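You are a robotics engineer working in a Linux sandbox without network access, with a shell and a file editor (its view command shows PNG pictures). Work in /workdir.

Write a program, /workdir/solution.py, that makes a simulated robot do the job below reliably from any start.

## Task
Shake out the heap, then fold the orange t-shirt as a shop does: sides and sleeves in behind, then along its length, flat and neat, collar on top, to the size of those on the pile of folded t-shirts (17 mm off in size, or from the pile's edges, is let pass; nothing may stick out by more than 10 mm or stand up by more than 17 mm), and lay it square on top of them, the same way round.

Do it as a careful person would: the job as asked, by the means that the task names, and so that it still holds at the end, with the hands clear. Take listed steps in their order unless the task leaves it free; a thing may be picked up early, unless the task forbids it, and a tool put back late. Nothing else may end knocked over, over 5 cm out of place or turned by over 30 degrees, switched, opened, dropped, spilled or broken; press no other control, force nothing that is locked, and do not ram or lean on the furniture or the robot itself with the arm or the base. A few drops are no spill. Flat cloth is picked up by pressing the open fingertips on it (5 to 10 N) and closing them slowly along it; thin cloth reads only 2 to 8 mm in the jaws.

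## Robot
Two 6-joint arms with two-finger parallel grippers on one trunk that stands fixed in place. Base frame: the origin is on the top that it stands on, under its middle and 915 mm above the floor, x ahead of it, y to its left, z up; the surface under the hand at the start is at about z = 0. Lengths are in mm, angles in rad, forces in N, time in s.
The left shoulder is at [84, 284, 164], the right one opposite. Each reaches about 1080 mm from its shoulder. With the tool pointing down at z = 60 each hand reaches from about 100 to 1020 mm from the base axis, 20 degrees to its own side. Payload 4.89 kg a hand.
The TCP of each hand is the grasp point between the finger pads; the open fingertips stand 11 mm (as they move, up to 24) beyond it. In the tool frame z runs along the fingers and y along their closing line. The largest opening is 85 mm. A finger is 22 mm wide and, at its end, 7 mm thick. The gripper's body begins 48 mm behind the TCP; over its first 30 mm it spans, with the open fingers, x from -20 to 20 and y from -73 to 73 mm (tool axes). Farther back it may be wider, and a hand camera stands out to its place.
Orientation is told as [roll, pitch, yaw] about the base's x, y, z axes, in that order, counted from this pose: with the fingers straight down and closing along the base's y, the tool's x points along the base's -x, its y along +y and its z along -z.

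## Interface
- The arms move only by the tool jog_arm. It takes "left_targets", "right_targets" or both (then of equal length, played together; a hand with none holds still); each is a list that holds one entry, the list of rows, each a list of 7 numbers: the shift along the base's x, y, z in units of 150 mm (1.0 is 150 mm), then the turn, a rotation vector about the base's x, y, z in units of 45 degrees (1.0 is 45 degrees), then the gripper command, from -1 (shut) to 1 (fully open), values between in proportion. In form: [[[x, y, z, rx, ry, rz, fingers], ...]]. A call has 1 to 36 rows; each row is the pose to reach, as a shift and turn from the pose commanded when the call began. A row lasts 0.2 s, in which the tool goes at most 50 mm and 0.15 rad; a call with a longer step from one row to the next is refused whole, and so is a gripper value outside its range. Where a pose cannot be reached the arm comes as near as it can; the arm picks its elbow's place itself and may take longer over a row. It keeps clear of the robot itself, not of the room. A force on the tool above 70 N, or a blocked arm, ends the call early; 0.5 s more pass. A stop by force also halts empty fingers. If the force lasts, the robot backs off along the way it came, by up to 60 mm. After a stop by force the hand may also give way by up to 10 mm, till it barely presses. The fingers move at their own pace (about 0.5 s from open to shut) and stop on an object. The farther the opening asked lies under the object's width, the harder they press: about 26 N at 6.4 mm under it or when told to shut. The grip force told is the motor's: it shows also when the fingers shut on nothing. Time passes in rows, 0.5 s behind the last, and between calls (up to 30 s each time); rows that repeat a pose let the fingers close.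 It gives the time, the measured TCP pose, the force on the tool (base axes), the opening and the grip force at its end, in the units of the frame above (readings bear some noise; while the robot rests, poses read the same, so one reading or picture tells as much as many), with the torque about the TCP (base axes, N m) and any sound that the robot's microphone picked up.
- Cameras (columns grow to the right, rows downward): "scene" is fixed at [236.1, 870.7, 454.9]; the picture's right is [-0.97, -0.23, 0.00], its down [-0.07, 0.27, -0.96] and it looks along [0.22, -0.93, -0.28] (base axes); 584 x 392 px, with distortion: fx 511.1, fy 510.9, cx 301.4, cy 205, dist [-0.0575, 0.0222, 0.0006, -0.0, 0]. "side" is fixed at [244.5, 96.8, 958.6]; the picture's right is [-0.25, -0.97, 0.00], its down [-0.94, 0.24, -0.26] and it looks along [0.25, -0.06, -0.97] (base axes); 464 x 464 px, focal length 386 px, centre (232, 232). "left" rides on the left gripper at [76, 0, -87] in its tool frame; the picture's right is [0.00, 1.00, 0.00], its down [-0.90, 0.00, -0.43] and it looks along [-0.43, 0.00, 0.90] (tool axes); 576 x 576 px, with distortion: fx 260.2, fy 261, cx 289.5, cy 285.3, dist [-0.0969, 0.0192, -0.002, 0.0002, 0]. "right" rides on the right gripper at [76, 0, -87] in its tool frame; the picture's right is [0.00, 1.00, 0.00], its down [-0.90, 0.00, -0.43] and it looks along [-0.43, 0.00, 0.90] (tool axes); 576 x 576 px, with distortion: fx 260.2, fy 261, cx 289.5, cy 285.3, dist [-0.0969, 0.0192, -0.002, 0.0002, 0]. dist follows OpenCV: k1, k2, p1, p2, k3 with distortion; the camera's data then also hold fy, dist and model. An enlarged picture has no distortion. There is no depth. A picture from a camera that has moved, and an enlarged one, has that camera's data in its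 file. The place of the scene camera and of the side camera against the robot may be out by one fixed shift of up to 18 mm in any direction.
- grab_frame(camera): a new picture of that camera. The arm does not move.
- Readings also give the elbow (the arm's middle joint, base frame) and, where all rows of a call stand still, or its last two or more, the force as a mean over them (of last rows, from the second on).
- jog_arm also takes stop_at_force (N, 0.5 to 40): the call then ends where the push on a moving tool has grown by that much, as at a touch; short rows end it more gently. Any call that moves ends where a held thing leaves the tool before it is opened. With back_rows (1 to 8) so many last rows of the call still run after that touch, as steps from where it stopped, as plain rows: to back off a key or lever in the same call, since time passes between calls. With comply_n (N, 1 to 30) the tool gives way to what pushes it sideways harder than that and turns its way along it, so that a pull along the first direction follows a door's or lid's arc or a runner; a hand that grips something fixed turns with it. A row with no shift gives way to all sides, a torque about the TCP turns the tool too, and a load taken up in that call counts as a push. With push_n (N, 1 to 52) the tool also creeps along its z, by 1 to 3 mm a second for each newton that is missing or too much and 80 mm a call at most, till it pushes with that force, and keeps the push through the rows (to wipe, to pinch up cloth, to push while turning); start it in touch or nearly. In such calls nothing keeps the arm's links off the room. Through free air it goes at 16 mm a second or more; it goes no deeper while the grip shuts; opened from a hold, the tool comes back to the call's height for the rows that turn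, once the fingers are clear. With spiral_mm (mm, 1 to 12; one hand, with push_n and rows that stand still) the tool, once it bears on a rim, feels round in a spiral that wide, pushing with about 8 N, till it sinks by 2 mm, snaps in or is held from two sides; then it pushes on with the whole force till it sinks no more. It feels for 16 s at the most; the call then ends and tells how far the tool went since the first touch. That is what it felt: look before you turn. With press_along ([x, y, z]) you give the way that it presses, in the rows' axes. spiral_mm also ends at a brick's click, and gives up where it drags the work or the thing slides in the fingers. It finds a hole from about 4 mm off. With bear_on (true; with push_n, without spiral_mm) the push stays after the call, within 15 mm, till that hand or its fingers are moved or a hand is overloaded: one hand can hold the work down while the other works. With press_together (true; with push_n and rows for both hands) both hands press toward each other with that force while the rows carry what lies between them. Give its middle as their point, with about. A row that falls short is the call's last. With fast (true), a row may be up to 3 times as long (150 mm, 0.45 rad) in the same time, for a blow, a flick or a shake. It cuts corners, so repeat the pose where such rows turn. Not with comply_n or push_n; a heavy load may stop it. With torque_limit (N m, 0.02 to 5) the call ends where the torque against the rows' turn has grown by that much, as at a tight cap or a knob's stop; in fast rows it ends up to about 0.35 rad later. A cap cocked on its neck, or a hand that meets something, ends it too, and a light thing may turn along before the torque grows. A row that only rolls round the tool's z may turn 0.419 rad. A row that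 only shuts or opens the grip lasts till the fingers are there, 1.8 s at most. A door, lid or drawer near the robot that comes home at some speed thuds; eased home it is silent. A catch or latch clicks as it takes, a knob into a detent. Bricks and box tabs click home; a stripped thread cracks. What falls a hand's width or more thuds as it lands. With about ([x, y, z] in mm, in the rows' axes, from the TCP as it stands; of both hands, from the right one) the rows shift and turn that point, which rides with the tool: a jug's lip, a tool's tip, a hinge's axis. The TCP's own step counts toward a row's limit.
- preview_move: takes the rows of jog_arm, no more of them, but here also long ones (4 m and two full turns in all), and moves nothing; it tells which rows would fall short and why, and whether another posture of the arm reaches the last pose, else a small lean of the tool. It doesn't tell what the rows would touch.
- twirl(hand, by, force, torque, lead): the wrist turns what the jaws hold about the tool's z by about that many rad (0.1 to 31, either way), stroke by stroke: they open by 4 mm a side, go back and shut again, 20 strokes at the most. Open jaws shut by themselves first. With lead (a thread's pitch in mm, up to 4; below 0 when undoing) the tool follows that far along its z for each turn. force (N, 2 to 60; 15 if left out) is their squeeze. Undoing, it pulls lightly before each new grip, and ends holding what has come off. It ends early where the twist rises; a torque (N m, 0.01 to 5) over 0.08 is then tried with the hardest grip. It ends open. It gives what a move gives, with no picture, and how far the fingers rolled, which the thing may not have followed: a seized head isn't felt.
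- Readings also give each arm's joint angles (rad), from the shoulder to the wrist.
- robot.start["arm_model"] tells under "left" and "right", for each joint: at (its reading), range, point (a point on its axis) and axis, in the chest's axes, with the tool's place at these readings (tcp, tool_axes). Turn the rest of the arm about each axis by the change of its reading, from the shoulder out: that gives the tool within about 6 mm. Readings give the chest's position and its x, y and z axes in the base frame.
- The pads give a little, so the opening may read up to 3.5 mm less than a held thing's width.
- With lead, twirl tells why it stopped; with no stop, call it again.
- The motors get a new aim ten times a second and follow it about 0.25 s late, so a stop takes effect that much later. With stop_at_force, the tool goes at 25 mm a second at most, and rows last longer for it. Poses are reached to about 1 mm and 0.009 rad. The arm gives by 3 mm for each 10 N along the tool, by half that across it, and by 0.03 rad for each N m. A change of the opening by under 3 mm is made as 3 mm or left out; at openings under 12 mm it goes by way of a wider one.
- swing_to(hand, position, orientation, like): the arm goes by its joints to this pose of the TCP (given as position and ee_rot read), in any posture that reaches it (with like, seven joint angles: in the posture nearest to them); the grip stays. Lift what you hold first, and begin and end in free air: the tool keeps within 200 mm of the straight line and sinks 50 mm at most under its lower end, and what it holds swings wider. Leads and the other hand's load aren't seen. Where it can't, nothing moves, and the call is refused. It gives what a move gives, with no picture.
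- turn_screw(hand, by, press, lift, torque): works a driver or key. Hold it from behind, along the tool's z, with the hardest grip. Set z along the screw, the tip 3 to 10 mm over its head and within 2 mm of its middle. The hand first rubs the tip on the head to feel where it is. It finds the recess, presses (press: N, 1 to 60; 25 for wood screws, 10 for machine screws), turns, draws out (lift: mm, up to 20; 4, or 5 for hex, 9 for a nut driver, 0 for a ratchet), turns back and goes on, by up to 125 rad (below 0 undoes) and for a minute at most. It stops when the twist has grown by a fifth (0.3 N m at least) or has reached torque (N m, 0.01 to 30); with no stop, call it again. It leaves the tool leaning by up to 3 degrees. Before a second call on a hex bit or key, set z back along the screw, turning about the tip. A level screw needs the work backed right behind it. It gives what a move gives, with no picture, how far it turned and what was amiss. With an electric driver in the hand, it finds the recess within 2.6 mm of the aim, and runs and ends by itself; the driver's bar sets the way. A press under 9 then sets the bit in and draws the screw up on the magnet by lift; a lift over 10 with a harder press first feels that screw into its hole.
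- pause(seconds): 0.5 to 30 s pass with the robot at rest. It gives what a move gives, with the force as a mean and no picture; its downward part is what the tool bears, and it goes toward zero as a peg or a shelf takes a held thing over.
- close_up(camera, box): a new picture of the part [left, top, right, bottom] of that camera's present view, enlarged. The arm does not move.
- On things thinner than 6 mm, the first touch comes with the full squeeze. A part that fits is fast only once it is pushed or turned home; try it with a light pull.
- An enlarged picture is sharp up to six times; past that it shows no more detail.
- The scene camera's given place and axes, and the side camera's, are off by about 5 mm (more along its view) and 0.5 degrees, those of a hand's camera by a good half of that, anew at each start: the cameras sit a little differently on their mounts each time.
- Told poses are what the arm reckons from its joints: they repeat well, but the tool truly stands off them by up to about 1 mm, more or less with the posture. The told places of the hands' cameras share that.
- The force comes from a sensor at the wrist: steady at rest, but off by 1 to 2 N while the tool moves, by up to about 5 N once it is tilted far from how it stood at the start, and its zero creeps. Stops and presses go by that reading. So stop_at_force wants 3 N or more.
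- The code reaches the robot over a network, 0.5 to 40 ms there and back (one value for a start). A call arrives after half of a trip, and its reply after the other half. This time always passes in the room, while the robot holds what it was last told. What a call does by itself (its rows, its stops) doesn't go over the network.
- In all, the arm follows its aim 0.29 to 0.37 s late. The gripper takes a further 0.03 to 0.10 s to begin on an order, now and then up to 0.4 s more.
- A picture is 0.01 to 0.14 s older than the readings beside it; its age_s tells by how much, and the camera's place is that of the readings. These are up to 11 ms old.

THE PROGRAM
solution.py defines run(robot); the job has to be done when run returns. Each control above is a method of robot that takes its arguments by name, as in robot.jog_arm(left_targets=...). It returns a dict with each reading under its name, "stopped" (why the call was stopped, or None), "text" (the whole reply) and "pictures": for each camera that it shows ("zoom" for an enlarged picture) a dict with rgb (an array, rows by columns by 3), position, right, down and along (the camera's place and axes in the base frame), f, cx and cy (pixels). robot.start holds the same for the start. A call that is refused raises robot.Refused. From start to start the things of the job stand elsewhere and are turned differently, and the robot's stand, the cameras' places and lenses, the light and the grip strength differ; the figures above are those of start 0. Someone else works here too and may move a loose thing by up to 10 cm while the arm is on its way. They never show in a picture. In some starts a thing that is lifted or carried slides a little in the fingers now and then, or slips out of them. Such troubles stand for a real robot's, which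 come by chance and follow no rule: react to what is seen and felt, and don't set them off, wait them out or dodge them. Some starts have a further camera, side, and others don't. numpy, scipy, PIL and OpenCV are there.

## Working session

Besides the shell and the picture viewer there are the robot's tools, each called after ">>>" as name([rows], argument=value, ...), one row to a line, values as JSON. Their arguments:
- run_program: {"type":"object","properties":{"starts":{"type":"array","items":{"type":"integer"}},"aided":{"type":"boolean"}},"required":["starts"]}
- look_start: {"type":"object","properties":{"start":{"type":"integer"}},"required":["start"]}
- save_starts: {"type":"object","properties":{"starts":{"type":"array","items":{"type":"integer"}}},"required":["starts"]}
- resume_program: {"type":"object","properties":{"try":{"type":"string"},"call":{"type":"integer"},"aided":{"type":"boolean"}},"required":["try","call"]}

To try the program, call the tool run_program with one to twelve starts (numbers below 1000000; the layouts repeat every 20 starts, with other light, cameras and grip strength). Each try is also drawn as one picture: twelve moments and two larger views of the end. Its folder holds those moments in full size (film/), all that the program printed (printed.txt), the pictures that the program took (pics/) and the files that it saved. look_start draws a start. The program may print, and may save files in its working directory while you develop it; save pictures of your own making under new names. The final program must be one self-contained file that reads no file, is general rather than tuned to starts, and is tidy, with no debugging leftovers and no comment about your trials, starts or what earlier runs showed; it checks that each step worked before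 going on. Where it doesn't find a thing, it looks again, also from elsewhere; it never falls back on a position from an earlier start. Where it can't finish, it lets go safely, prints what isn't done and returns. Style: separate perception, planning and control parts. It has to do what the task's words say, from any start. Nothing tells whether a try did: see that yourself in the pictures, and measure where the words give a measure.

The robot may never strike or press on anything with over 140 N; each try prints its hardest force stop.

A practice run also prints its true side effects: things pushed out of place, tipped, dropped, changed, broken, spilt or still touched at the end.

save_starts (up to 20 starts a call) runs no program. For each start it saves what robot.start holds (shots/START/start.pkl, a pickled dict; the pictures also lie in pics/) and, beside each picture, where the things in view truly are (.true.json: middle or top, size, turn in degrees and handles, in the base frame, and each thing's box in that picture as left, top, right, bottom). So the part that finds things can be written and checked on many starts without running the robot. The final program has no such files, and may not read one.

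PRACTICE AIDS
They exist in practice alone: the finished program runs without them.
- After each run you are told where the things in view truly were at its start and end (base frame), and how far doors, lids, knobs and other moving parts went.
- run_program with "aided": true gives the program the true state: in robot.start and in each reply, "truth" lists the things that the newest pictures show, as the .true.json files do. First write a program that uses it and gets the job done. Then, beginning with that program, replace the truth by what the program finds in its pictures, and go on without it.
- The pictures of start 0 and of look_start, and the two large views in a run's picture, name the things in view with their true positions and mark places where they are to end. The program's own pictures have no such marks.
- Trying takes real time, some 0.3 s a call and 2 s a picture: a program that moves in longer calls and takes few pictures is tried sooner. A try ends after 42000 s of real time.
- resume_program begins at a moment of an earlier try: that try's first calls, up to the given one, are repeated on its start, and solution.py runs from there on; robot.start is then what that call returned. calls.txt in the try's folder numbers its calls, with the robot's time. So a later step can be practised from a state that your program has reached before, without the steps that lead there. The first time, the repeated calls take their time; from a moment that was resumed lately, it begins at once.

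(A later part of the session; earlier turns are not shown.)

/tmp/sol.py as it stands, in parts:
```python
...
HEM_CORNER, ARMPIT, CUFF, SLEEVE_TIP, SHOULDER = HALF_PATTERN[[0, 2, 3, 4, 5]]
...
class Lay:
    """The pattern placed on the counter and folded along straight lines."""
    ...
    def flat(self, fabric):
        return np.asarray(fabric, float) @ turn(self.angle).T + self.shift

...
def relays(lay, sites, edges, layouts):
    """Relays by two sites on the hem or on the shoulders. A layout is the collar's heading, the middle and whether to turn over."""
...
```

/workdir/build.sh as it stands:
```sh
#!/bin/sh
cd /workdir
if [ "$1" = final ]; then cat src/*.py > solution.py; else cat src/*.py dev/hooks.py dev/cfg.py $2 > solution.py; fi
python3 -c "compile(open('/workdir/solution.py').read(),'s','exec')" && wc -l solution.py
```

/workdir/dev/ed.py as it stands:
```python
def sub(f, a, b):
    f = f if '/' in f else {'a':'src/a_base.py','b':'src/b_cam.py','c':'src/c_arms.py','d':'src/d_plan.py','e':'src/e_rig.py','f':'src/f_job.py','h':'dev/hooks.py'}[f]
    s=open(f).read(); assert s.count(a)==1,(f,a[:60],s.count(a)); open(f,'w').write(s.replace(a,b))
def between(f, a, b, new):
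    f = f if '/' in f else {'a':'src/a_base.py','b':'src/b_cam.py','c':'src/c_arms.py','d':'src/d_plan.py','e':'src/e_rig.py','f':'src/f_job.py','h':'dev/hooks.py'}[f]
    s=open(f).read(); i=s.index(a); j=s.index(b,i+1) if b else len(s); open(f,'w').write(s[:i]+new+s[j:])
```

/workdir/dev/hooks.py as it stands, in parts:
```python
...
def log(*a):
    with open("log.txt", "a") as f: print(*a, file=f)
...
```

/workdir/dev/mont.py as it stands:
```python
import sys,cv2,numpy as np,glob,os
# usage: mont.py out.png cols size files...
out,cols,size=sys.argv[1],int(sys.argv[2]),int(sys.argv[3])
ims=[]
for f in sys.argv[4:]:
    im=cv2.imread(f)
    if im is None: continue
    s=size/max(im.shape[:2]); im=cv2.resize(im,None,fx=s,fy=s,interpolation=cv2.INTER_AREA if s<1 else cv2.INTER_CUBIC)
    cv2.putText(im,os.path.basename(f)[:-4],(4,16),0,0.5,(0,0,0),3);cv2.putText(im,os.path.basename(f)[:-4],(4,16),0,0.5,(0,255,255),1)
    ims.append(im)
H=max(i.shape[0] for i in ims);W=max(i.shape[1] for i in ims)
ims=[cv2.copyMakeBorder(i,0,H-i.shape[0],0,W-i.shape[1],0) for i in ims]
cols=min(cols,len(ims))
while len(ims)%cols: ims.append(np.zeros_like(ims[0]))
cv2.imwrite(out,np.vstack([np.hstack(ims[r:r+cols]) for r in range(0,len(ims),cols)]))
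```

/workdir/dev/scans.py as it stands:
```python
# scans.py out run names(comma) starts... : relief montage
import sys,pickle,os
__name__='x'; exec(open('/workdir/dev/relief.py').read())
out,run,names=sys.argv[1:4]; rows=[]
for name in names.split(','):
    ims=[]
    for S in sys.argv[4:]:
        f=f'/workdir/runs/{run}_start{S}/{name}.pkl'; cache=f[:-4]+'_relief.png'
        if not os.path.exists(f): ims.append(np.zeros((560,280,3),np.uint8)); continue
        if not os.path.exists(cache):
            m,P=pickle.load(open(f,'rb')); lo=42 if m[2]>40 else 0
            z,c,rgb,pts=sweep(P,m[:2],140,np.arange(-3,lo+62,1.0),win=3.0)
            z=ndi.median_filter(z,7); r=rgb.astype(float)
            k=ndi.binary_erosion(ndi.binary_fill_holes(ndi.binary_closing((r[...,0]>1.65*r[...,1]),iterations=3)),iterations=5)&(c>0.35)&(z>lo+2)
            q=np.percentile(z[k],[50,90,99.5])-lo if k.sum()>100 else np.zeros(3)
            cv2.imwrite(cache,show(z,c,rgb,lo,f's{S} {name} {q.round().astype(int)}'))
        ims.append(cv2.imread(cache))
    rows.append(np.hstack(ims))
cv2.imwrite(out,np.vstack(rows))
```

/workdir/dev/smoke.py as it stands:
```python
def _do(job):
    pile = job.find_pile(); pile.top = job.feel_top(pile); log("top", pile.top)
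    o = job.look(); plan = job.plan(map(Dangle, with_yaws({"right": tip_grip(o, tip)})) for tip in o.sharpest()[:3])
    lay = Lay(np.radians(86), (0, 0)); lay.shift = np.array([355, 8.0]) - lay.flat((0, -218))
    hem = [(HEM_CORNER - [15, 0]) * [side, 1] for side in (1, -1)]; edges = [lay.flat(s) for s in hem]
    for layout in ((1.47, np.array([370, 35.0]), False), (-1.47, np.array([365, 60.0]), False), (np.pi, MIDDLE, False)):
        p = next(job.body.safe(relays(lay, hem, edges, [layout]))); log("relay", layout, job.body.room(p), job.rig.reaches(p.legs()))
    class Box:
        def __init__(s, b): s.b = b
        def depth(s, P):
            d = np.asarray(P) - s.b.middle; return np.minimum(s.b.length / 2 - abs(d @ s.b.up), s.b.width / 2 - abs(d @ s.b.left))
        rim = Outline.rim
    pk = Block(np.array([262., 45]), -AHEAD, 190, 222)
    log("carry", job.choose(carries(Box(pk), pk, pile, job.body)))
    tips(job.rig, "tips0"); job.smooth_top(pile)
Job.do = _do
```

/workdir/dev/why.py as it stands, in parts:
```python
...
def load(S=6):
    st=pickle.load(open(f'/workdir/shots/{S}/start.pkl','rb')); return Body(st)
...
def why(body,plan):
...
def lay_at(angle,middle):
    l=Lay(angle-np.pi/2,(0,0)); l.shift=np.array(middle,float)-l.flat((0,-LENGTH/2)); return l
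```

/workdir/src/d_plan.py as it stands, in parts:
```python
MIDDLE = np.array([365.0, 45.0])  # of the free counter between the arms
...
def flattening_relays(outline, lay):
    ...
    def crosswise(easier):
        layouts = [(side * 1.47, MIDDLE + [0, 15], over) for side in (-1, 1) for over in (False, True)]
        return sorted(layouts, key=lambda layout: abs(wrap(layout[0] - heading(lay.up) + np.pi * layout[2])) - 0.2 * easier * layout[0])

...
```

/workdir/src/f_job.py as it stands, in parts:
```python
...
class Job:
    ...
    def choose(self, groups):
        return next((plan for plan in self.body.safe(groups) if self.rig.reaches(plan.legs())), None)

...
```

View /tmp/m.png

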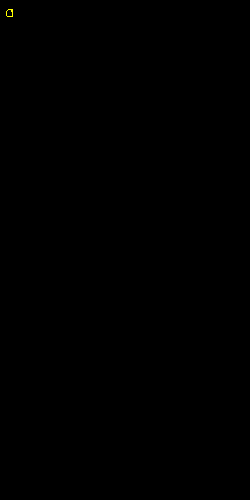

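```bash
cd /workdir && ./build.sh final >/dev/null && cp solution.py /tmp/sol.py && cat > /tmp/t11.py <<'EOF'
exec(open('/tmp/sol.py').read()); exec(open('/workdir/dev/why.py').read())
body=load(0)
hem=[(HEM_CORNER - [15, 0]) * [side, 1] for side in (1, -1)]
for deg in (180,):
 lay=lay_at(np.radians(deg),(365,45)); edges=[lay.flat(s) for s in hem]
 for ang in (-1.75,-1.57,-1.4,1.4,1.57,1.75):
  for mid in ((365,10),(365,35),(365,60),(385,35)):
    best=None
    for over in (False,True):
      for plans in relays(lay,hem,edges,[(ang,np.array(mid,float),over)]):
        for p in plans:
            w=why(body,p)
            if best is None or w>best[0]: best=(w,over,[round(np.degrees(g.yaw)) for g in p.grips.values()])
    print(ang,mid,best)
EOF
python3 /tmp/t11.py
```

```text
-1.75 (365, 10) ((27, 'left near row 36/39 [262. 244.  33.] yaw -10'), False, [-90, 90])
-1.75 (365, 35) ((13, 'left near row 36/39 [262. 269.  33.] yaw -10'), False, [-90, 90])
-1.75 (365, 60) ((17, 'left far row 13/39 [498.  -8. 555.] yaw -10'), True, [90, 90])
-1.75 (385, 35) ((25, 'right far row 13/39 [518. -33. 555.] yaw 170'), False, [-90, 90])
-1.57 (365, 10) ((16, 'left near row 36/39 [222. 222.  33.] yaw 0'), False, [-90, -90])
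-1.57 (365, 35) ((12, 'left far row 13/39 [508.  -8. 555.] yaw 0'), True, [90, 90])
-1.57 (365, 60) ((4, 'arms (1, 9) row 38/39 [508. 272.  77.] [222. 272.  77.]'), True, [90, 90])
-1.57 (385, 35) ((10, 'right far row 13/39 [528.  -8. 555.] yaw 180'), False, [-90, 90])
-1.4 (365, 10) ((17, 'right far row 13/39 [513.  -8. 555.] yaw 10'), False, [-90, -90])
-1.4 (365, 35) ((9, 'arms (1, 9) row 38/39 [470. 268.  77.] [188. 220.  77.]'), True, [-90, 90])
-1.4 (365, 60) ((-14, 'left near row 36/39 [188. 245.  33.] yaw 10'), False, [-90, -90])
-1.4 (385, 35) ((11, 'left far row 13/39 [533.  17. 555.] yaw 10'), True, [90, 90])
1.4 (365, 10) ((25, 'left far row 13/39 [513.  28. 555.] yaw -10'), False, [90, 90])
1.4 (365, 35) ((26, 'arms (2, 9) row 27/39 [547. 246. 460.] [261. 284. 457.]'), False, [90, 90])
1.4 (365, 60) ((26, 'arms (2, 9) row 27/39 [547. 246. 460.] [261. 284. 457.]'), False, [90, 90])
1.4 (385, 35) ((24, 'left far row 13/39 [533.  49. 555.] yaw -10'), False, [90, 90])
1.57 (365, 10) ((27, 'arms (2, 9) row 23/39 [508. 253. 220.] [221. 250. 220.]'), False, [90, 90])
1.57 (365, 35) ((18, 'arms (2, 9) row 23/39 [508. 270. 220.] [221. 267. 220.]'), False, [90, 90])
1.57 (365, 60) ((18, 'arms (2, 9) row 23/39 [508. 270. 220.] [221. 267. 220.]'), False, [90, 90])
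1.57 (385, 35) ((28, 'left ahead row 0/39 [580. 187.  68.] yaw 90'), False, [90, 90])
1.75 (365, 10) ((28, 'left ahead row 0/39 [580. 187.  68.] yaw 90'), False, [90, 90])
1.75 (365, 35) ((12, 'arms (2, 9) row 23/39 [462. 295. 220.] [180. 242. 220.]'), False, [-90, 90])
1.75 (365, 60) ((12, 'arms (2, 9) row 23/39 [462. 295. 220.] [180. 242. 220.]'), False, [-90, 90])
1.75 (385, 35) ((22, 'arms (2, 9) row 23/39 [482. 295. 220.] [200. 242. 220.]'), False, [90, 90])
```

```bash
cd /workdir && python3 - <<'EOF'
exec(open('/workdir/dev/ed.py').read())
sub('d',"[(side * 1.47, MIDDLE + [0, 15], over) for side in (-1, 1) for over in (False, True)]","[(angle, MIDDLE + [0, y], over) for angle, y in ((1.47, 15), (-1.75, -30)) for over in (False, True)]")
sub('d',"- 0.2 * easier * layout[0])","- 0.5 * easier * layout[0])")
sub('dev/smoke.py',"((1.47, np.array([370, 35.0]), False), (-1.47, np.array([365, 60.0]), False), (np.pi, MIDDLE, False))","((-1.75, np.array([365, 15.0]), False), (np.pi, MIDDLE, False))")
sub('dev/smoke.py',"    class Box:",'''    for ang, y in ((-1.75, 15), (1.47, 60)):
      for over in (False, True):
        lay = Lay(ang - np.pi / 2, (0, 0)); lay.shift = np.array([365.0, y]) - lay.flat((0, -218))
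        log("to goal", ang, over, job.choose(relays(lay, hem, [lay.flat(s) for s in hem], [(np.pi, MIDDLE, over)])))
    class Box:''')
EOF
./build.sh dev dev/smoke.py
```

```text
1311 solution.py
```

>>> run_program(starts=[2], aided=true)

```text
start 2: the program ran to its end; ended at 35 s after 33 calls; force stops 0; side effects: none; picture: runs/014_start2/film.png
truly, at the start (base frame, mm): orange t-shirt middle [354.0, 77.0, 32.0], its own corners (two of the hem, then the upper outer ends) [[350.0, 156.0, 1.0], [358.0, 84.0, 1.0], [256.0, 28.0, 1.0], [431.0, 132.0, 1.0]], the middle of its top edge [332.0, -7.0, 5.0], 21% lying open; salad spinner lid middle [578.0, 530.0, 148.0], turned to -0.0 degrees (shut 0.0, open 100.0); salad spinner crank middle [580.0, 375.0, 69.0], turned to -0.0 degrees (shut 0.0, open 360.0); salad spinner basket middle [580.0, 530.0, 63.0], turned to 0.0 degrees (shut 0.0, open 90.0); salad spinner middle [580.0, 522.0, 70.0], turned -90.0 degrees; nutcracker lever middle [825.0, 384.0, 245.0], turned to 85.0 degrees (shut 0.0, open 85.0); ramekin middle [571.0, -223.0, 23.0], turned -116.0 degrees; paper towel roll middle [810.0, 509.0, 140.0], turned -2.0 degrees; sealed box of foil sheets middle [765.0, -100.0, 45.0], turned -76.0 degrees; walnut middle [658.0, 289.0, 14.0], turned -74.0 degrees; walnut middle [694.0, 209.0, 14.0], turned -62.0 degrees; folded blue t-shirt middle [273.0, 518.0, 31.0], turned -109.0 degrees; rinsed brussels sprout middle [782.0, 624.0, 16.0], turned 5.0 degrees; hand coffee mill crank middle [465.0, 810.0, 169.0], turned to 0.0 degrees (shut 0.0, open 360.0); folded green t-shirt middle [272.0, 514.0, 10.0], turned -111.0 degrees; nutcracker middle [826.0, 281.0, 37.0], turned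 1.0 degrees
truly, at the end (base frame, mm): orange t-shirt middle [354.0, 77.0, 32.0], its own corners (two of the hem, then the upper outer ends) [[350.0, 156.0, 1.0], [358.0, 84.0, 1.0], [256.0, 28.0, 1.0], [431.0, 132.0, 1.0]], the middle of its top edge [332.0, -7.0, 5.0], 21% lying open; folded blue t-shirt middle [273.0, 519.0, 31.0], turned -109.0 degrees; folded green t-shirt middle [272.0, 514.0, 10.0], turned -111.0 degrees; salad spinner crank middle [580.0, 375.0, 69.0], turned to -0.0 degrees (shut 0.0, open 360.0); salad spinner lid middle [578.0, 530.0, 148.0], turned to -0.0 degrees (shut 0.0, open 100.0); salad spinner middle [580.0, 522.0, 70.0], turned -90.0 degrees; salad spinner basket middle [580.0, 530.0, 63.0], turned to 0.0 degrees (shut 0.0, open 90.0); walnut middle [658.0, 289.0, 14.0], turned -74.0 degrees; lid middle [265.0, 760.0, 56.0], turned -90.0 degrees; snap lid tub middle [265.0, 760.0, 29.0], turned -90.0 degrees; walnut middle [694.0, 209.0, 14.0], turned -62.0 degrees; hand coffee mill crank middle [465.0, 810.0, 169.0], turned to 0.0 degrees (shut 0.0, open 360.0); hand coffee mill grounds drawer middle [502.0, 810.0, 35.0], slid to 0.0 (shut 0.0, open 75.0); hand coffee mill middle [530.0, 810.0, 74.0], turned -90.0 degrees
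truly, parts that move: salad spinner lid turns from 0 (shut) to 100 (open) degrees: -0 at the start, -0 to -0 on the way, -0 at the end; salad spinner crank turns from 0 (shut) to 360 (open) degrees: -0 at the start, -0 to -0 on the way, -0 at the end; salad spinner basket turns from 0 (shut) to 90 (open) degrees: 0 at the start, 0 to 0 on the way, 0 at the end; nutcracker lever turns from 0 (shut) to 85 (open) degrees: 85 at the start, 85 to 85 on the way, 85 at the end; hand coffee mill crank turns from 0 (shut) to 360 (open) degrees: 0 at the start, 0 to 0 on the way, 0 at the end; hand coffee mill grounds drawer slides from 0 (shut) to 75 (open) mm: 0 at the start, 0 to 0 on the way, 0 at the end
```

```bash
cd /workdir && grep -v -E 'truth|every row|  v[0-9]' runs/014_start2/log.txt | cut -c1-230; python3 dev/scans.py /tmp/a.png 014 laid 2 && python3 dev/mont.py /tmp/m.png 2 500 /tmp/a.png runs/014_start2/tips0_left.png
```

```text
splay 0.45 inset 13.0 bite 32.0 sleeves False bulge 0.5 smooth 17.0 rest 12.0
pile [274. 516.] -18.9 182 229 32.0 [([273.0, 518.0, 31.0], -19.0, 0), ([272.0, 514.0, 10.0], -21.0, 0)]
    !! 6 jog_arm 7.4 stopped in row 6 (left hand): the force on the tool changed by as much as was asked; the commanded pose now lies on the row's line, as far along as th
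top 42.8
    room 57 {'right': 118}
relay (-1.75, array([365.,  15.]), False) 24.369877690020644 True
relay (3.141592653589793, array([365.,  45.]), False) 29.1499824678192 True
    no plan
to goal -1.75 False None
    room 35 {'left': -10, 'right': -10}
to goal -1.75 True <<run_path>.Relay object at 0x7fe9487dc590>
    room 35 {'left': -6, 'right': -6}
to goal 1.47 False <<run_path>.Relay object at 0x7fe94878a210>
    room 35 {'left': -6, 'right': -6}
to goal 1.47 True <<run_path>.Relay object at 0x7fe94858f250>
    leans [[-27, 9, -23, 20], [-36, 18, -38, 31], [-16, 6, -25, 15], [13, -16, -9, 9]] hang 194
    room 19 {'left': -116, 'right': 116}
carry <<run_path>.Carry object at 0x7fe948dfdd30>
    scan laid
    stroke 36 [[286.5, 582.3, 84.0, -0.3, 0.0, -0.0, 10.0], [399.3, 543.6, 82.1, -0.3, 0.4, -0.1, 10.0]]
    stroke 41 [[249.7, 452.9, 82.9, -0.3, -0.3, 0.1, 10.0], [360.1, 415.1, 83.5, -0.3, 0.2, -0.1, 10.0]]
```

View /tmp/m.png

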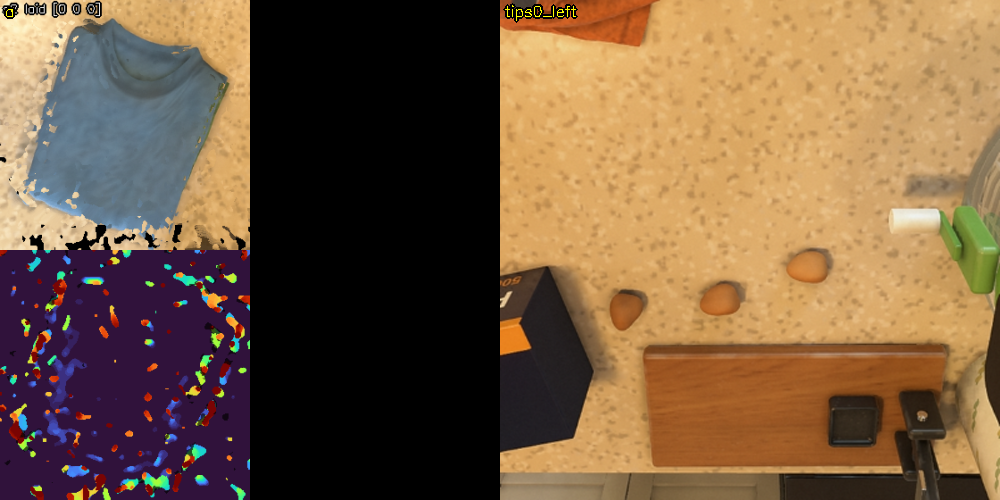

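```bash
cd /workdir && ls && wc -l src/*.py dev/*.py && cat build.sh && cat dev/cfg.py
```

```text
build.sh
dev
pics
runs
shots
solution.py
src
src_010
src_011
start0
    45 src/a_base.py
   295 src/b_cam.py
   158 src/c_arms.py
   365 src/d_plan.py
    98 src/e_rig.py
   176 src/f_job.py
    19 dev/body.py
    38 dev/carry_search.py
     8 dev/cfg.py
    17 dev/e1.py
    20 dev/e2.py
    64 dev/e3.py
   271 dev/e4.py
    33 dev/e5.py
    33 dev/e6.py
     6 dev/ed.py
   146 dev/hooks.py
    31 dev/kin.py
   140 dev/lib0.py
   162 dev/match.py
    58 dev/mock.py
    15 dev/mont.py
    14 dev/orth.py
    36 dev/relief.py
    19 dev/scans.py
    20 dev/smoke.py
    22 dev/states.py
    19 dev/vm.py
    29 dev/why.py
  2357 total
#!/bin/sh
cd /workdir
if [ "$1" = final ]; then cat src/*.py > solution.py; else cat src/*.py dev/hooks.py dev/cfg.py $2 > solution.py; fi
python3 -c "compile(open('/workdir/solution.py').read(),'s','exec')" && wc -l solution.py
_L = [0, 2, 4, 7, 9, 15, 5, 10, 11, 16, 6, 13]
_K = _L.index(START) if START in _L else START % 12
Carry.SPLAY, Carry.INSET, Carry.BITE = ((0.0, 21.0, 35.0), (0.45, 13.0, 32.0), (0.0, 14.0, 35.0), (0.45, 16.0, 40.0))[_K % 4]
if _K // 2 % 3 == 0: Job.smooth_sleeves = lambda job, o, lay: (o, lay)
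Carry.BULGE = (0.5, 0.8, 0.65)[_K // 4]
SMOOTH = (13.0, 17.0, 15.0)[_K % 3]
LENGTH_REST = (12.0, 16.0)[_K // 3 % 2]
log("splay", Carry.SPLAY, "inset", Carry.INSET, "bite", Carry.BITE, "sleeves", _K // 2 % 3 != 0, "bulge", Carry.BULGE, "smooth", SMOOTH, "rest", LENGTH_REST)
```

```bash
cd /workdir && cat src/a_base.py src/b_cam.py
```

```text
"""Shake out a heaped t-shirt, fold it as a shop does and lay it on the pile.

Lengths are in mm and angles in rad, in the robot's base frame.
"""
import copy
import itertools
import re

import cv2
import numpy as np
from scipy import ndimage as ndi
from scipy.optimize import least_squares
from scipy.spatial import cKDTree
from scipy.spatial.transform import Rotation

HANDS = ("left", "right")
SIDE = {"left": 1, "right": -1}
OTHER = {"left": "right", "right": "left"}


class Setback(Exception):
    """A step did not work out."""


def unit(v):
    return np.asarray(v, float) / (np.linalg.norm(v) + 1e-12)


def normal(v):
    return np.array([-v[1], v[0]])


def heading(v):
    return np.arctan2(v[1], v[0])


def wrap(angle):
    return (angle + np.pi) % (2 * np.pi) - np.pi


def turn(angle):
    c, s = np.cos(angle), np.sin(angle)
    return np.array([[c, -s], [s, c]])


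# ---------------------------------------------------------------- perception

def project(picture, points):
    """The pixels of points in a picture; far outside it for points that it cannot show."""
    d = np.asarray(points, float) - picture["position"]
    depth = d @ np.asarray(picture["along"], float)
    x, y = (d @ np.asarray(picture[axis], float) / np.maximum(depth, 1.0) for axis in ("right", "down"))
    r2 = x * x + y * y
    hidden = (depth <= 1) | (r2 > 3.5)
    if picture.get("dist") is not None:
        k1, k2, p1, p2, k3 = picture["dist"]
        k = 1 + r2 * (k1 + r2 * (k2 + r2 * k3))
        x, y = x * k + 2 * p1 * x * y + p2 * (r2 + 2 * x * x), y * k + p1 * (r2 + 2 * y * y) + 2 * p2 * x * y
    pixels = np.stack([picture["f"] * x + picture["cx"], picture.get("fy", picture["f"]) * y + picture["cy"]], -1)
    return np.where(hidden[..., None], -1e4, pixels)


class Grid:
    """A part of the counter, divided into cells, as seen from straight above."""

    CELL = 2.0

    def __init__(self, x_range, y_range):
        self.corner = np.array([x_range[1], y_range[1]], float)
        self.shape = (int(np.ptp(x_range) / self.CELL), int(np.ptp(y_range) / self.CELL))
        self.points = self.corner - self.CELL * np.moveaxis(np.indices(self.shape), 0, -1)

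    def cells(self, points):
        return (self.corner - points) / self.CELL

    def view(self, picture, z):
        """The picture laid on the level z, and its tones against the counter's: green to red, blue to red, red."""
        pixels = project(picture, np.dstack([self.points, np.full(self.shape, z)])).astype(np.float32)
        rgb = cv2.remap(np.ascontiguousarray(picture["rgb"]), pixels[..., 0], pixels[..., 1], cv2.INTER_LINEAR)
        seen = rgb.sum(-1) > 45
        tones = np.log(rgb + 3.0) @ np.array([[-1, -1, 1], [1, 0, 0], [0, 1, 0]])
        counter = tones[seen & (tones[..., 0] > -0.5) & (tones[..., 0] < -0.1)]
        return rgb, tones - (np.median(counter, 0) if len(counter) else 0), seen

    def depth(self, mask):
        """How far each cell lies inside a region; negative outside."""
        inner, outer = (cv2.distanceTransform(m.astype(np.uint8), cv2.DIST_L2, 5) for m in (mask, ~mask))
        return np.where(mask, inner - 0.5, 0.5 - outer).clip(-200, 200) * self.CELL


def largest(mask):
    count, labels, stats, _ = cv2.connectedComponentsWithStats(mask.astype(np.uint8))
    return labels == 1 + np.argmax(stats[1:, cv2.CC_STAT_AREA]) if count > 1 else mask


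def resample(ring, step):
    """Evenly spaced points round a closed outline, counter-clockwise, and their outward normals."""
    if cv2.contourArea(ring.astype(np.float32), True) < 0:
        ring = ring[::-1]
    ring = np.vstack([ring, ring[:1]])
    run = np.r_[0, np.cumsum(np.linalg.norm(np.diff(ring, axis=0), axis=1))]
    at = np.arange(0, run[-1] - step / 2, step)
    points = np.stack([np.interp(at, run, ring[:, k]) for k in (0, 1)], 1)
    along = np.roll(points, -2, 0) - np.roll(points, 2, 0)
    along /= np.linalg.norm(along, axis=1, keepdims=True) + 1e-9
    return points, np.stack([along[:, 1], -along[:, 0]], 1)


class Outline:
    """The orange shirt's silhouette on a level, from one picture or several."""

    def __init__(self, pictures, grid, z=3.0):
        self.grid, total, weight, printed = grid, 0.0, 1e-6, False
        for picture in pictures:
            self.rgb, tones, seen = grid.view(picture, z)
            green, blue = tones[..., 0], tones[..., 1]
            orange = ndi.binary_opening(seen & (green < -0.27) & (blue < -0.25), np.ones((2, 2)))
            nearby = ndi.binary_fill_holes(grid.depth(grid.depth(orange) > -50) > 50)
            ink = ndi.binary_opening(seen & nearby & ~orange & ((blue > 0.35) | (blue < -0.4)), np.ones((3, 3)))
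            cloth = ndi.binary_fill_holes(largest(orange | (nearby & (grid.depth(ink) > -12))))
            total = total + seen * grid.depth(cloth).clip(-15, 15)
            weight = weight + seen
            printed = printed | ((grid.depth(cloth) > 5) & (blue > 0.1))
        self.mask = ndi.binary_fill_holes(largest(total / weight > 0))
        self.points = grid.points[self.mask]
        self.area = len(self.points) * grid.CELL ** 2
        if self.area < 6000:
            raise Setback("the shirt is not in view")
        self.middle = self.points.mean(0)
        self.print = grid.points[printed & self.mask]
        self.shows_front = len(self.print) > 80
        self.depths = grid.depth(self.mask)
        ring = max(cv2.findContours(self.mask.astype(np.uint8), cv2.RETR_EXTERNAL, cv2.CHAIN_APPROX_NONE)[0], key=len)
        self.edge, self.normals = resample(ndi.gaussian_filter1d(grid.points[ring[:, 0, 1], ring[:, 0, 0]], 1.0, 0, mode="wrap"), 6.0)
        self.edge += self.normals * grid.CELL / 2

    def depth(self, points):
        cells = np.moveaxis(self.grid.cells(np.asarray(points, float)), -1, 0)
        return ndi.map_coordinates(self.depths, cells.reshape(2, -1), order=1, mode="nearest").reshape(cells.shape[1:])

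    def rim(self, inside, out, reach=200.0):
        """Where the outline is left on the way from a point inside it in the direction out."""
        steps = np.arange(0, reach)
        outside = np.nonzero(self.depth(inside + steps[:, None] * out) < 0)[0]
        return inside + out * (steps[outside[0]] if len(outside) else reach)

    def tip(self, point):
        """The outline's point next to a given one, and the way that the cloth points there."""
        end = self.edge[np.argmin(np.linalg.norm(self.edge - point, axis=1))]
        return end, unit(end - self.points[np.linalg.norm(self.points - end, axis=1) < 45].mean(0))

    def sharpest(self):
        """The outline's points, first those that stand out farthest and thinnest."""
        crowd = cKDTree(self.points).query_ball_point(self.edge, 35, return_length=True)
        return self.edge[np.argsort(0.5 * crowd - np.linalg.norm(self.edge - self.middle, axis=1))]


# The flat shirt's pattern: u runs across it, v along it from the collar's top.
HALF_PATTERN = np.array([(157, -436), (159, -300), (165, -182), (208, -189), (252, -107), (138, -42), (51, 0), (30, -11)], float)
PATTERN = np.vstack([HALF_PATTERN, HALF_PATTERN[::-1] * [-1, 1]])
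HEM_CORNER, ARMPIT, CUFF, SLEEVE_TIP, SHOULDER = HALF_PATTERN[[0, 2, 3, 4, 5]]
LENGTH = -HEM_CORNER[1]
EDGE, EDGE_NORMALS = resample(PATTERN, 6.0)
FABRIC = np.array([(u, v) for u in np.arange(-258, 259, 4.0) for v in np.arange(-438, 3, 4.0)
                   if cv2.pointPolygonTest(PATTERN.astype(np.float32), (u, v), False) >= 0])
BODY_EDGE = (abs(EDGE[:, 0]) < 130) | (EDGE[:, 1] < -205)
PRINT = np.array([0.0, -172.0])
CHEST = (abs(FABRIC - PRINT) < [80, 64]).all(1)


class Lay:
    """The pattern placed on the counter and folded along straight lines."""

    def __init__(self, angle, shift, folds=(), matched=0.0):
        self.angle, self.shift, self.folds, self.matched = angle, np.asarray(shift, float), folds, matched
        self.across, self.up = turn(angle).T

    def flat(self, fabric):
        return np.asarray(fabric, float) @ turn(self.angle).T + self.shift

    def own(self, points):
        return (points - self.shift) @ turn(self.angle)

    def place(self, fabric):
        points = self.flat(fabric)
        for out, level in self.folds:
            points = points - np.clip(2 * (points @ out - level) - 6, 0, None)[..., None] * out
        return points

    def layered(self, site, radius):
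        """Whether a site of the pattern is folded away, or other parts are folded over or under it."""
        near = np.linalg.norm(self.place(FABRIC) - self.flat(site), axis=1) < radius
        strangers = np.count_nonzero(near & (np.linalg.norm(FABRIC - site, axis=1) > radius + 20))
        return strangers > 14 or np.linalg.norm(self.place(site) - self.flat(site)) > 10


def likely_lays(outline):
    """Placings of the pattern that many of the outline's points vote for."""
    between = heading(outline.normals.T)[:, None] - heading(EDGE_NORMALS.T)
    pivot, angles = np.array([0, -LENGTH / 2]), np.radians(np.arange(0, 360, 3))
    votes = np.zeros((len(angles), 100, 100), np.float32)
    for k, angle in enumerate(angles):
        i, j = np.nonzero(np.cos(between - angle) > 0.97)
        bins = np.rint((outline.edge[i] - (EDGE[j] - pivot) @ turn(angle).T - outline.middle) / 6 + 50).astype(int)
        np.add.at(votes[k], tuple(bins[((bins >= 0) & (bins < 100)).all(1)].T), 1)
        votes[k] = cv2.GaussianBlur(votes[k], (0, 0), 1.0)
    peaks = np.argwhere((votes == ndi.maximum_filter(votes, (5, 9, 9), mode="wrap")) & (votes > 0.25 * votes.max()))
    peaks = peaks[np.argsort(-votes[tuple(peaks.T)])[:40]]
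    return [Lay(angles[k], outline.middle + (np.array([i, j]) - 50) * 6 - turn(angles[k]) @ pivot) for k, i, j in peaks]


def snug(outline, lay):
    """The placing, moved so that the pattern's edge lies best on the outline."""
    tree = cKDTree(outline.edge)
    for reach in (16, 12, 9, 7, 6):
        points = lay.flat(EDGE)
        distance, nearest = tree.query(points)
        near = (distance < reach) & (((EDGE_NORMALS @ turn(lay.angle).T) * outline.normals[nearest]).sum(1) > 0.8)
        if near.sum() < 8:
            break
        middle, out = points[near].mean(0), outline.normals[nearest[near]]
        arm = points[near] - middle
        slopes = np.c_[out, (arm[:, 0] * out[:, 1] - arm[:, 1] * out[:, 0]) / 100]
        misses = ((outline.edge[nearest[near]] - points[near]) * out).sum(1)
        step = np.linalg.solve(slopes.T @ slopes + 0.5 * np.eye(3), slopes.T @ misses)
        lay = Lay(lay.angle + step[2] / 100, turn(step[2] / 100) @ (lay.shift - middle) + middle + step[:2], (), 6.0 * near.sum())
    return lay


def straight_edges(outline):
    """The outline's straight stretches, which may be folds, as outward normals and levels."""
    lines, ring = [], outline.edge.astype(np.float32)
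    for points, slack, least in ((ring, 9, 45), (cv2.convexHull(ring, clockwise=False)[:, 0], 6, 70)):
        corners = cv2.approxPolyDP(points, slack, True)[:, 0]
        for a, b in zip(corners, np.roll(corners, -1, 0)):
            length, out = np.linalg.norm(b - a), -normal(unit(b - a))
            run = (ring - a) @ unit(b - a)
            near = ring[(run > 0) & (run < length) & (abs((ring - a) @ out) < 25) & (outline.normals @ out > 0.85)]
            if length > least and len(near) > 4:
                line = cv2.fitLine(near, cv2.DIST_HUBER, 0, 0.01, 0.01)[:, 0]
                out = normal(line[:2]) * np.sign(normal(line[:2]) @ out)
                if not any(out @ o > 0.999 and abs(o @ line[2:] - level) < 5 for o, level in lines):
                    lines.append((out, out @ line[2:]))
    return lines


def read_lay(outline):
    """The placing of the pattern, with up to three folds, that explains the outline best."""
    lines, coarse = straight_edges(outline), outline.mask[1::3, 1::3]

    def covered(points):
        cells = np.clip((outline.grid.cells(points - 1) / 3).astype(int), 0, np.array(coarse.shape) - 1)
        mask = np.zeros_like(coarse)
        mask[tuple(cells.T)] = True
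        return mask

    def misfit(lay):
        points = lay.place(FABRIC)
        wrong = np.count_nonzero(covered(points) != coarse) + 3 * np.count_nonzero(printed & ~covered(points[CHEST]))
        return 36.0 * wrong + 1200 * len(lay.folds) - 8 * lay.matched

    def with_folds(lay):
        for _ in range(3):
            edge = lay.place(EDGE)
            folded = [Lay(lay.angle, lay.shift, lay.folds + (line,), lay.matched) for line in lines
                      if (edge @ line[0]).max() > line[1] + 18]
            best = min([lay] + folded, key=misfit)
            if best is lay:
                break
            lay = best
        return lay

    printed = covered(outline.print)
    lays = sorted((snug(outline, lay) for lay in likely_lays(outline)), key=lambda lay: -lay.matched)
    return min(map(with_folds, lays[:20]), key=misfit)


class Block:
    """Something folded to a rectangle: its middle, the way its collar points, its size and top."""

    def __init__(self, middle, up, width, length, top=0.0):
        self.middle, self.up, self.left = middle, up, normal(up)
        self.width, self.length, self.top = width, length, top

    def at(self, along, aside=0.0):
        return self.middle + self.up * along + self.left * aside


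def box_round(points, up):
    """The rectangle round points whose length runs about along up, turned to fit their sides."""
    def spans(direction):
        return np.percentile(points @ np.c_[direction, normal(direction)], [1.5, 98.5], axis=0)
    up = min((turn(a) @ up for a in np.radians(np.arange(-12, 12.1, 0.5))), key=lambda d: np.prod(np.diff(spans(d), axis=0)))
    ends = np.percentile(points @ up, [0.02, 99.98]) + [-1, 1]
    sides = spans(up)[:, 1]
    return Block(up * ends.mean() + normal(up) * sides.mean(), up, np.ptp(sides) / 0.97, np.ptp(ends))


COLLAR_POINTS, ROUNDING = 8.0, 4.0  # what a folded shirt's top face lacks of its whole size


def find_pile(pictures, grid):
    """The top shirt of the pile: the cool-coloured rectangle on which the pictures agree."""
    def region(z):
        views = [grid.view(picture, z) for picture in pictures]
        masks = [ndi.binary_opening(seen & (tones[..., 1] - tones[..., 0] > 0.18) & (tones[..., 1] > 0.4) & (tones[..., 2] < -0.3), np.ones((5, 5)))
                 for _, tones, seen in views]
        count, labels, stats, _ = cv2.connectedComponentsWithStats(np.all(masks, 0).astype(np.uint8))
        for k in np.argsort(-stats[1:, cv2.CC_STAT_AREA]) + 1:
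            points = grid.points[labels == k].astype(np.float32)
            size = sorted(cv2.minAreaRect(points)[1])
            if 140 < size[0] and size[1] < 300 and len(points) * grid.CELL ** 2 > 0.8 * np.prod(size):
                either = ndi.binary_propagation(labels == k, mask=np.any(masks, 0) & (grid.depth(labels == k) > -25))
                return len(points) / either.sum(), z, points, views
        return 0.0, z, None, None

    agreement, level, points, views = max(map(region, np.arange(16.0, 80, 4)), key=lambda found: found[0])
    if agreement < 0.85:
        return None
    _, size, degrees = cv2.minAreaRect(points)
    block = box_round(points, turn(np.radians(degrees) + (size[1] > size[0]) * np.pi / 2)[:, 0])
    along = (points - block.middle) @ block.up
    if np.sum(along > block.length / 2 - 16) > np.sum(along < 16 - block.length / 2):
        block = Block(block.middle, -block.up, block.width, block.length)
    return Block(block.at(COLLAR_POINTS / 2), block.up, block.width + 2 * ROUNDING, block.length + COLLAR_POINTS + ROUNDING, level)


def things_round(pile, pictures, grid):
    """Points on whatever stands beyond the pile, as high as a hand that works there: no picture shows bare counter behind them."""
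    along, aside = np.moveaxis((grid.points - pile.middle) @ np.c_[pile.up, pile.left], -1, 0)
    beyond = (along > pile.length / 2 + 8) & (along < pile.length / 2 + 150) & (abs(aside) < pile.width / 2 + 40)
    points = []
    for z in (110.0, 150.0):
        views = [grid.view(picture, z) for picture in pictures]
        foreign = [seen & ((abs(tones[..., 0] - 0.4 * tones[..., 1]) > 0.17) | (tones[..., 2] < -1)) for _, tones, seen in views]
        filled = ndi.binary_opening(np.all(foreign, 0), np.ones((5, 5)))
        points += [(*point, z) for point in grid.points[beyond & filled & ~ndi.binary_erosion(filled, border_value=1)][::2]]
    return np.reshape(points, (-1, 3))
```

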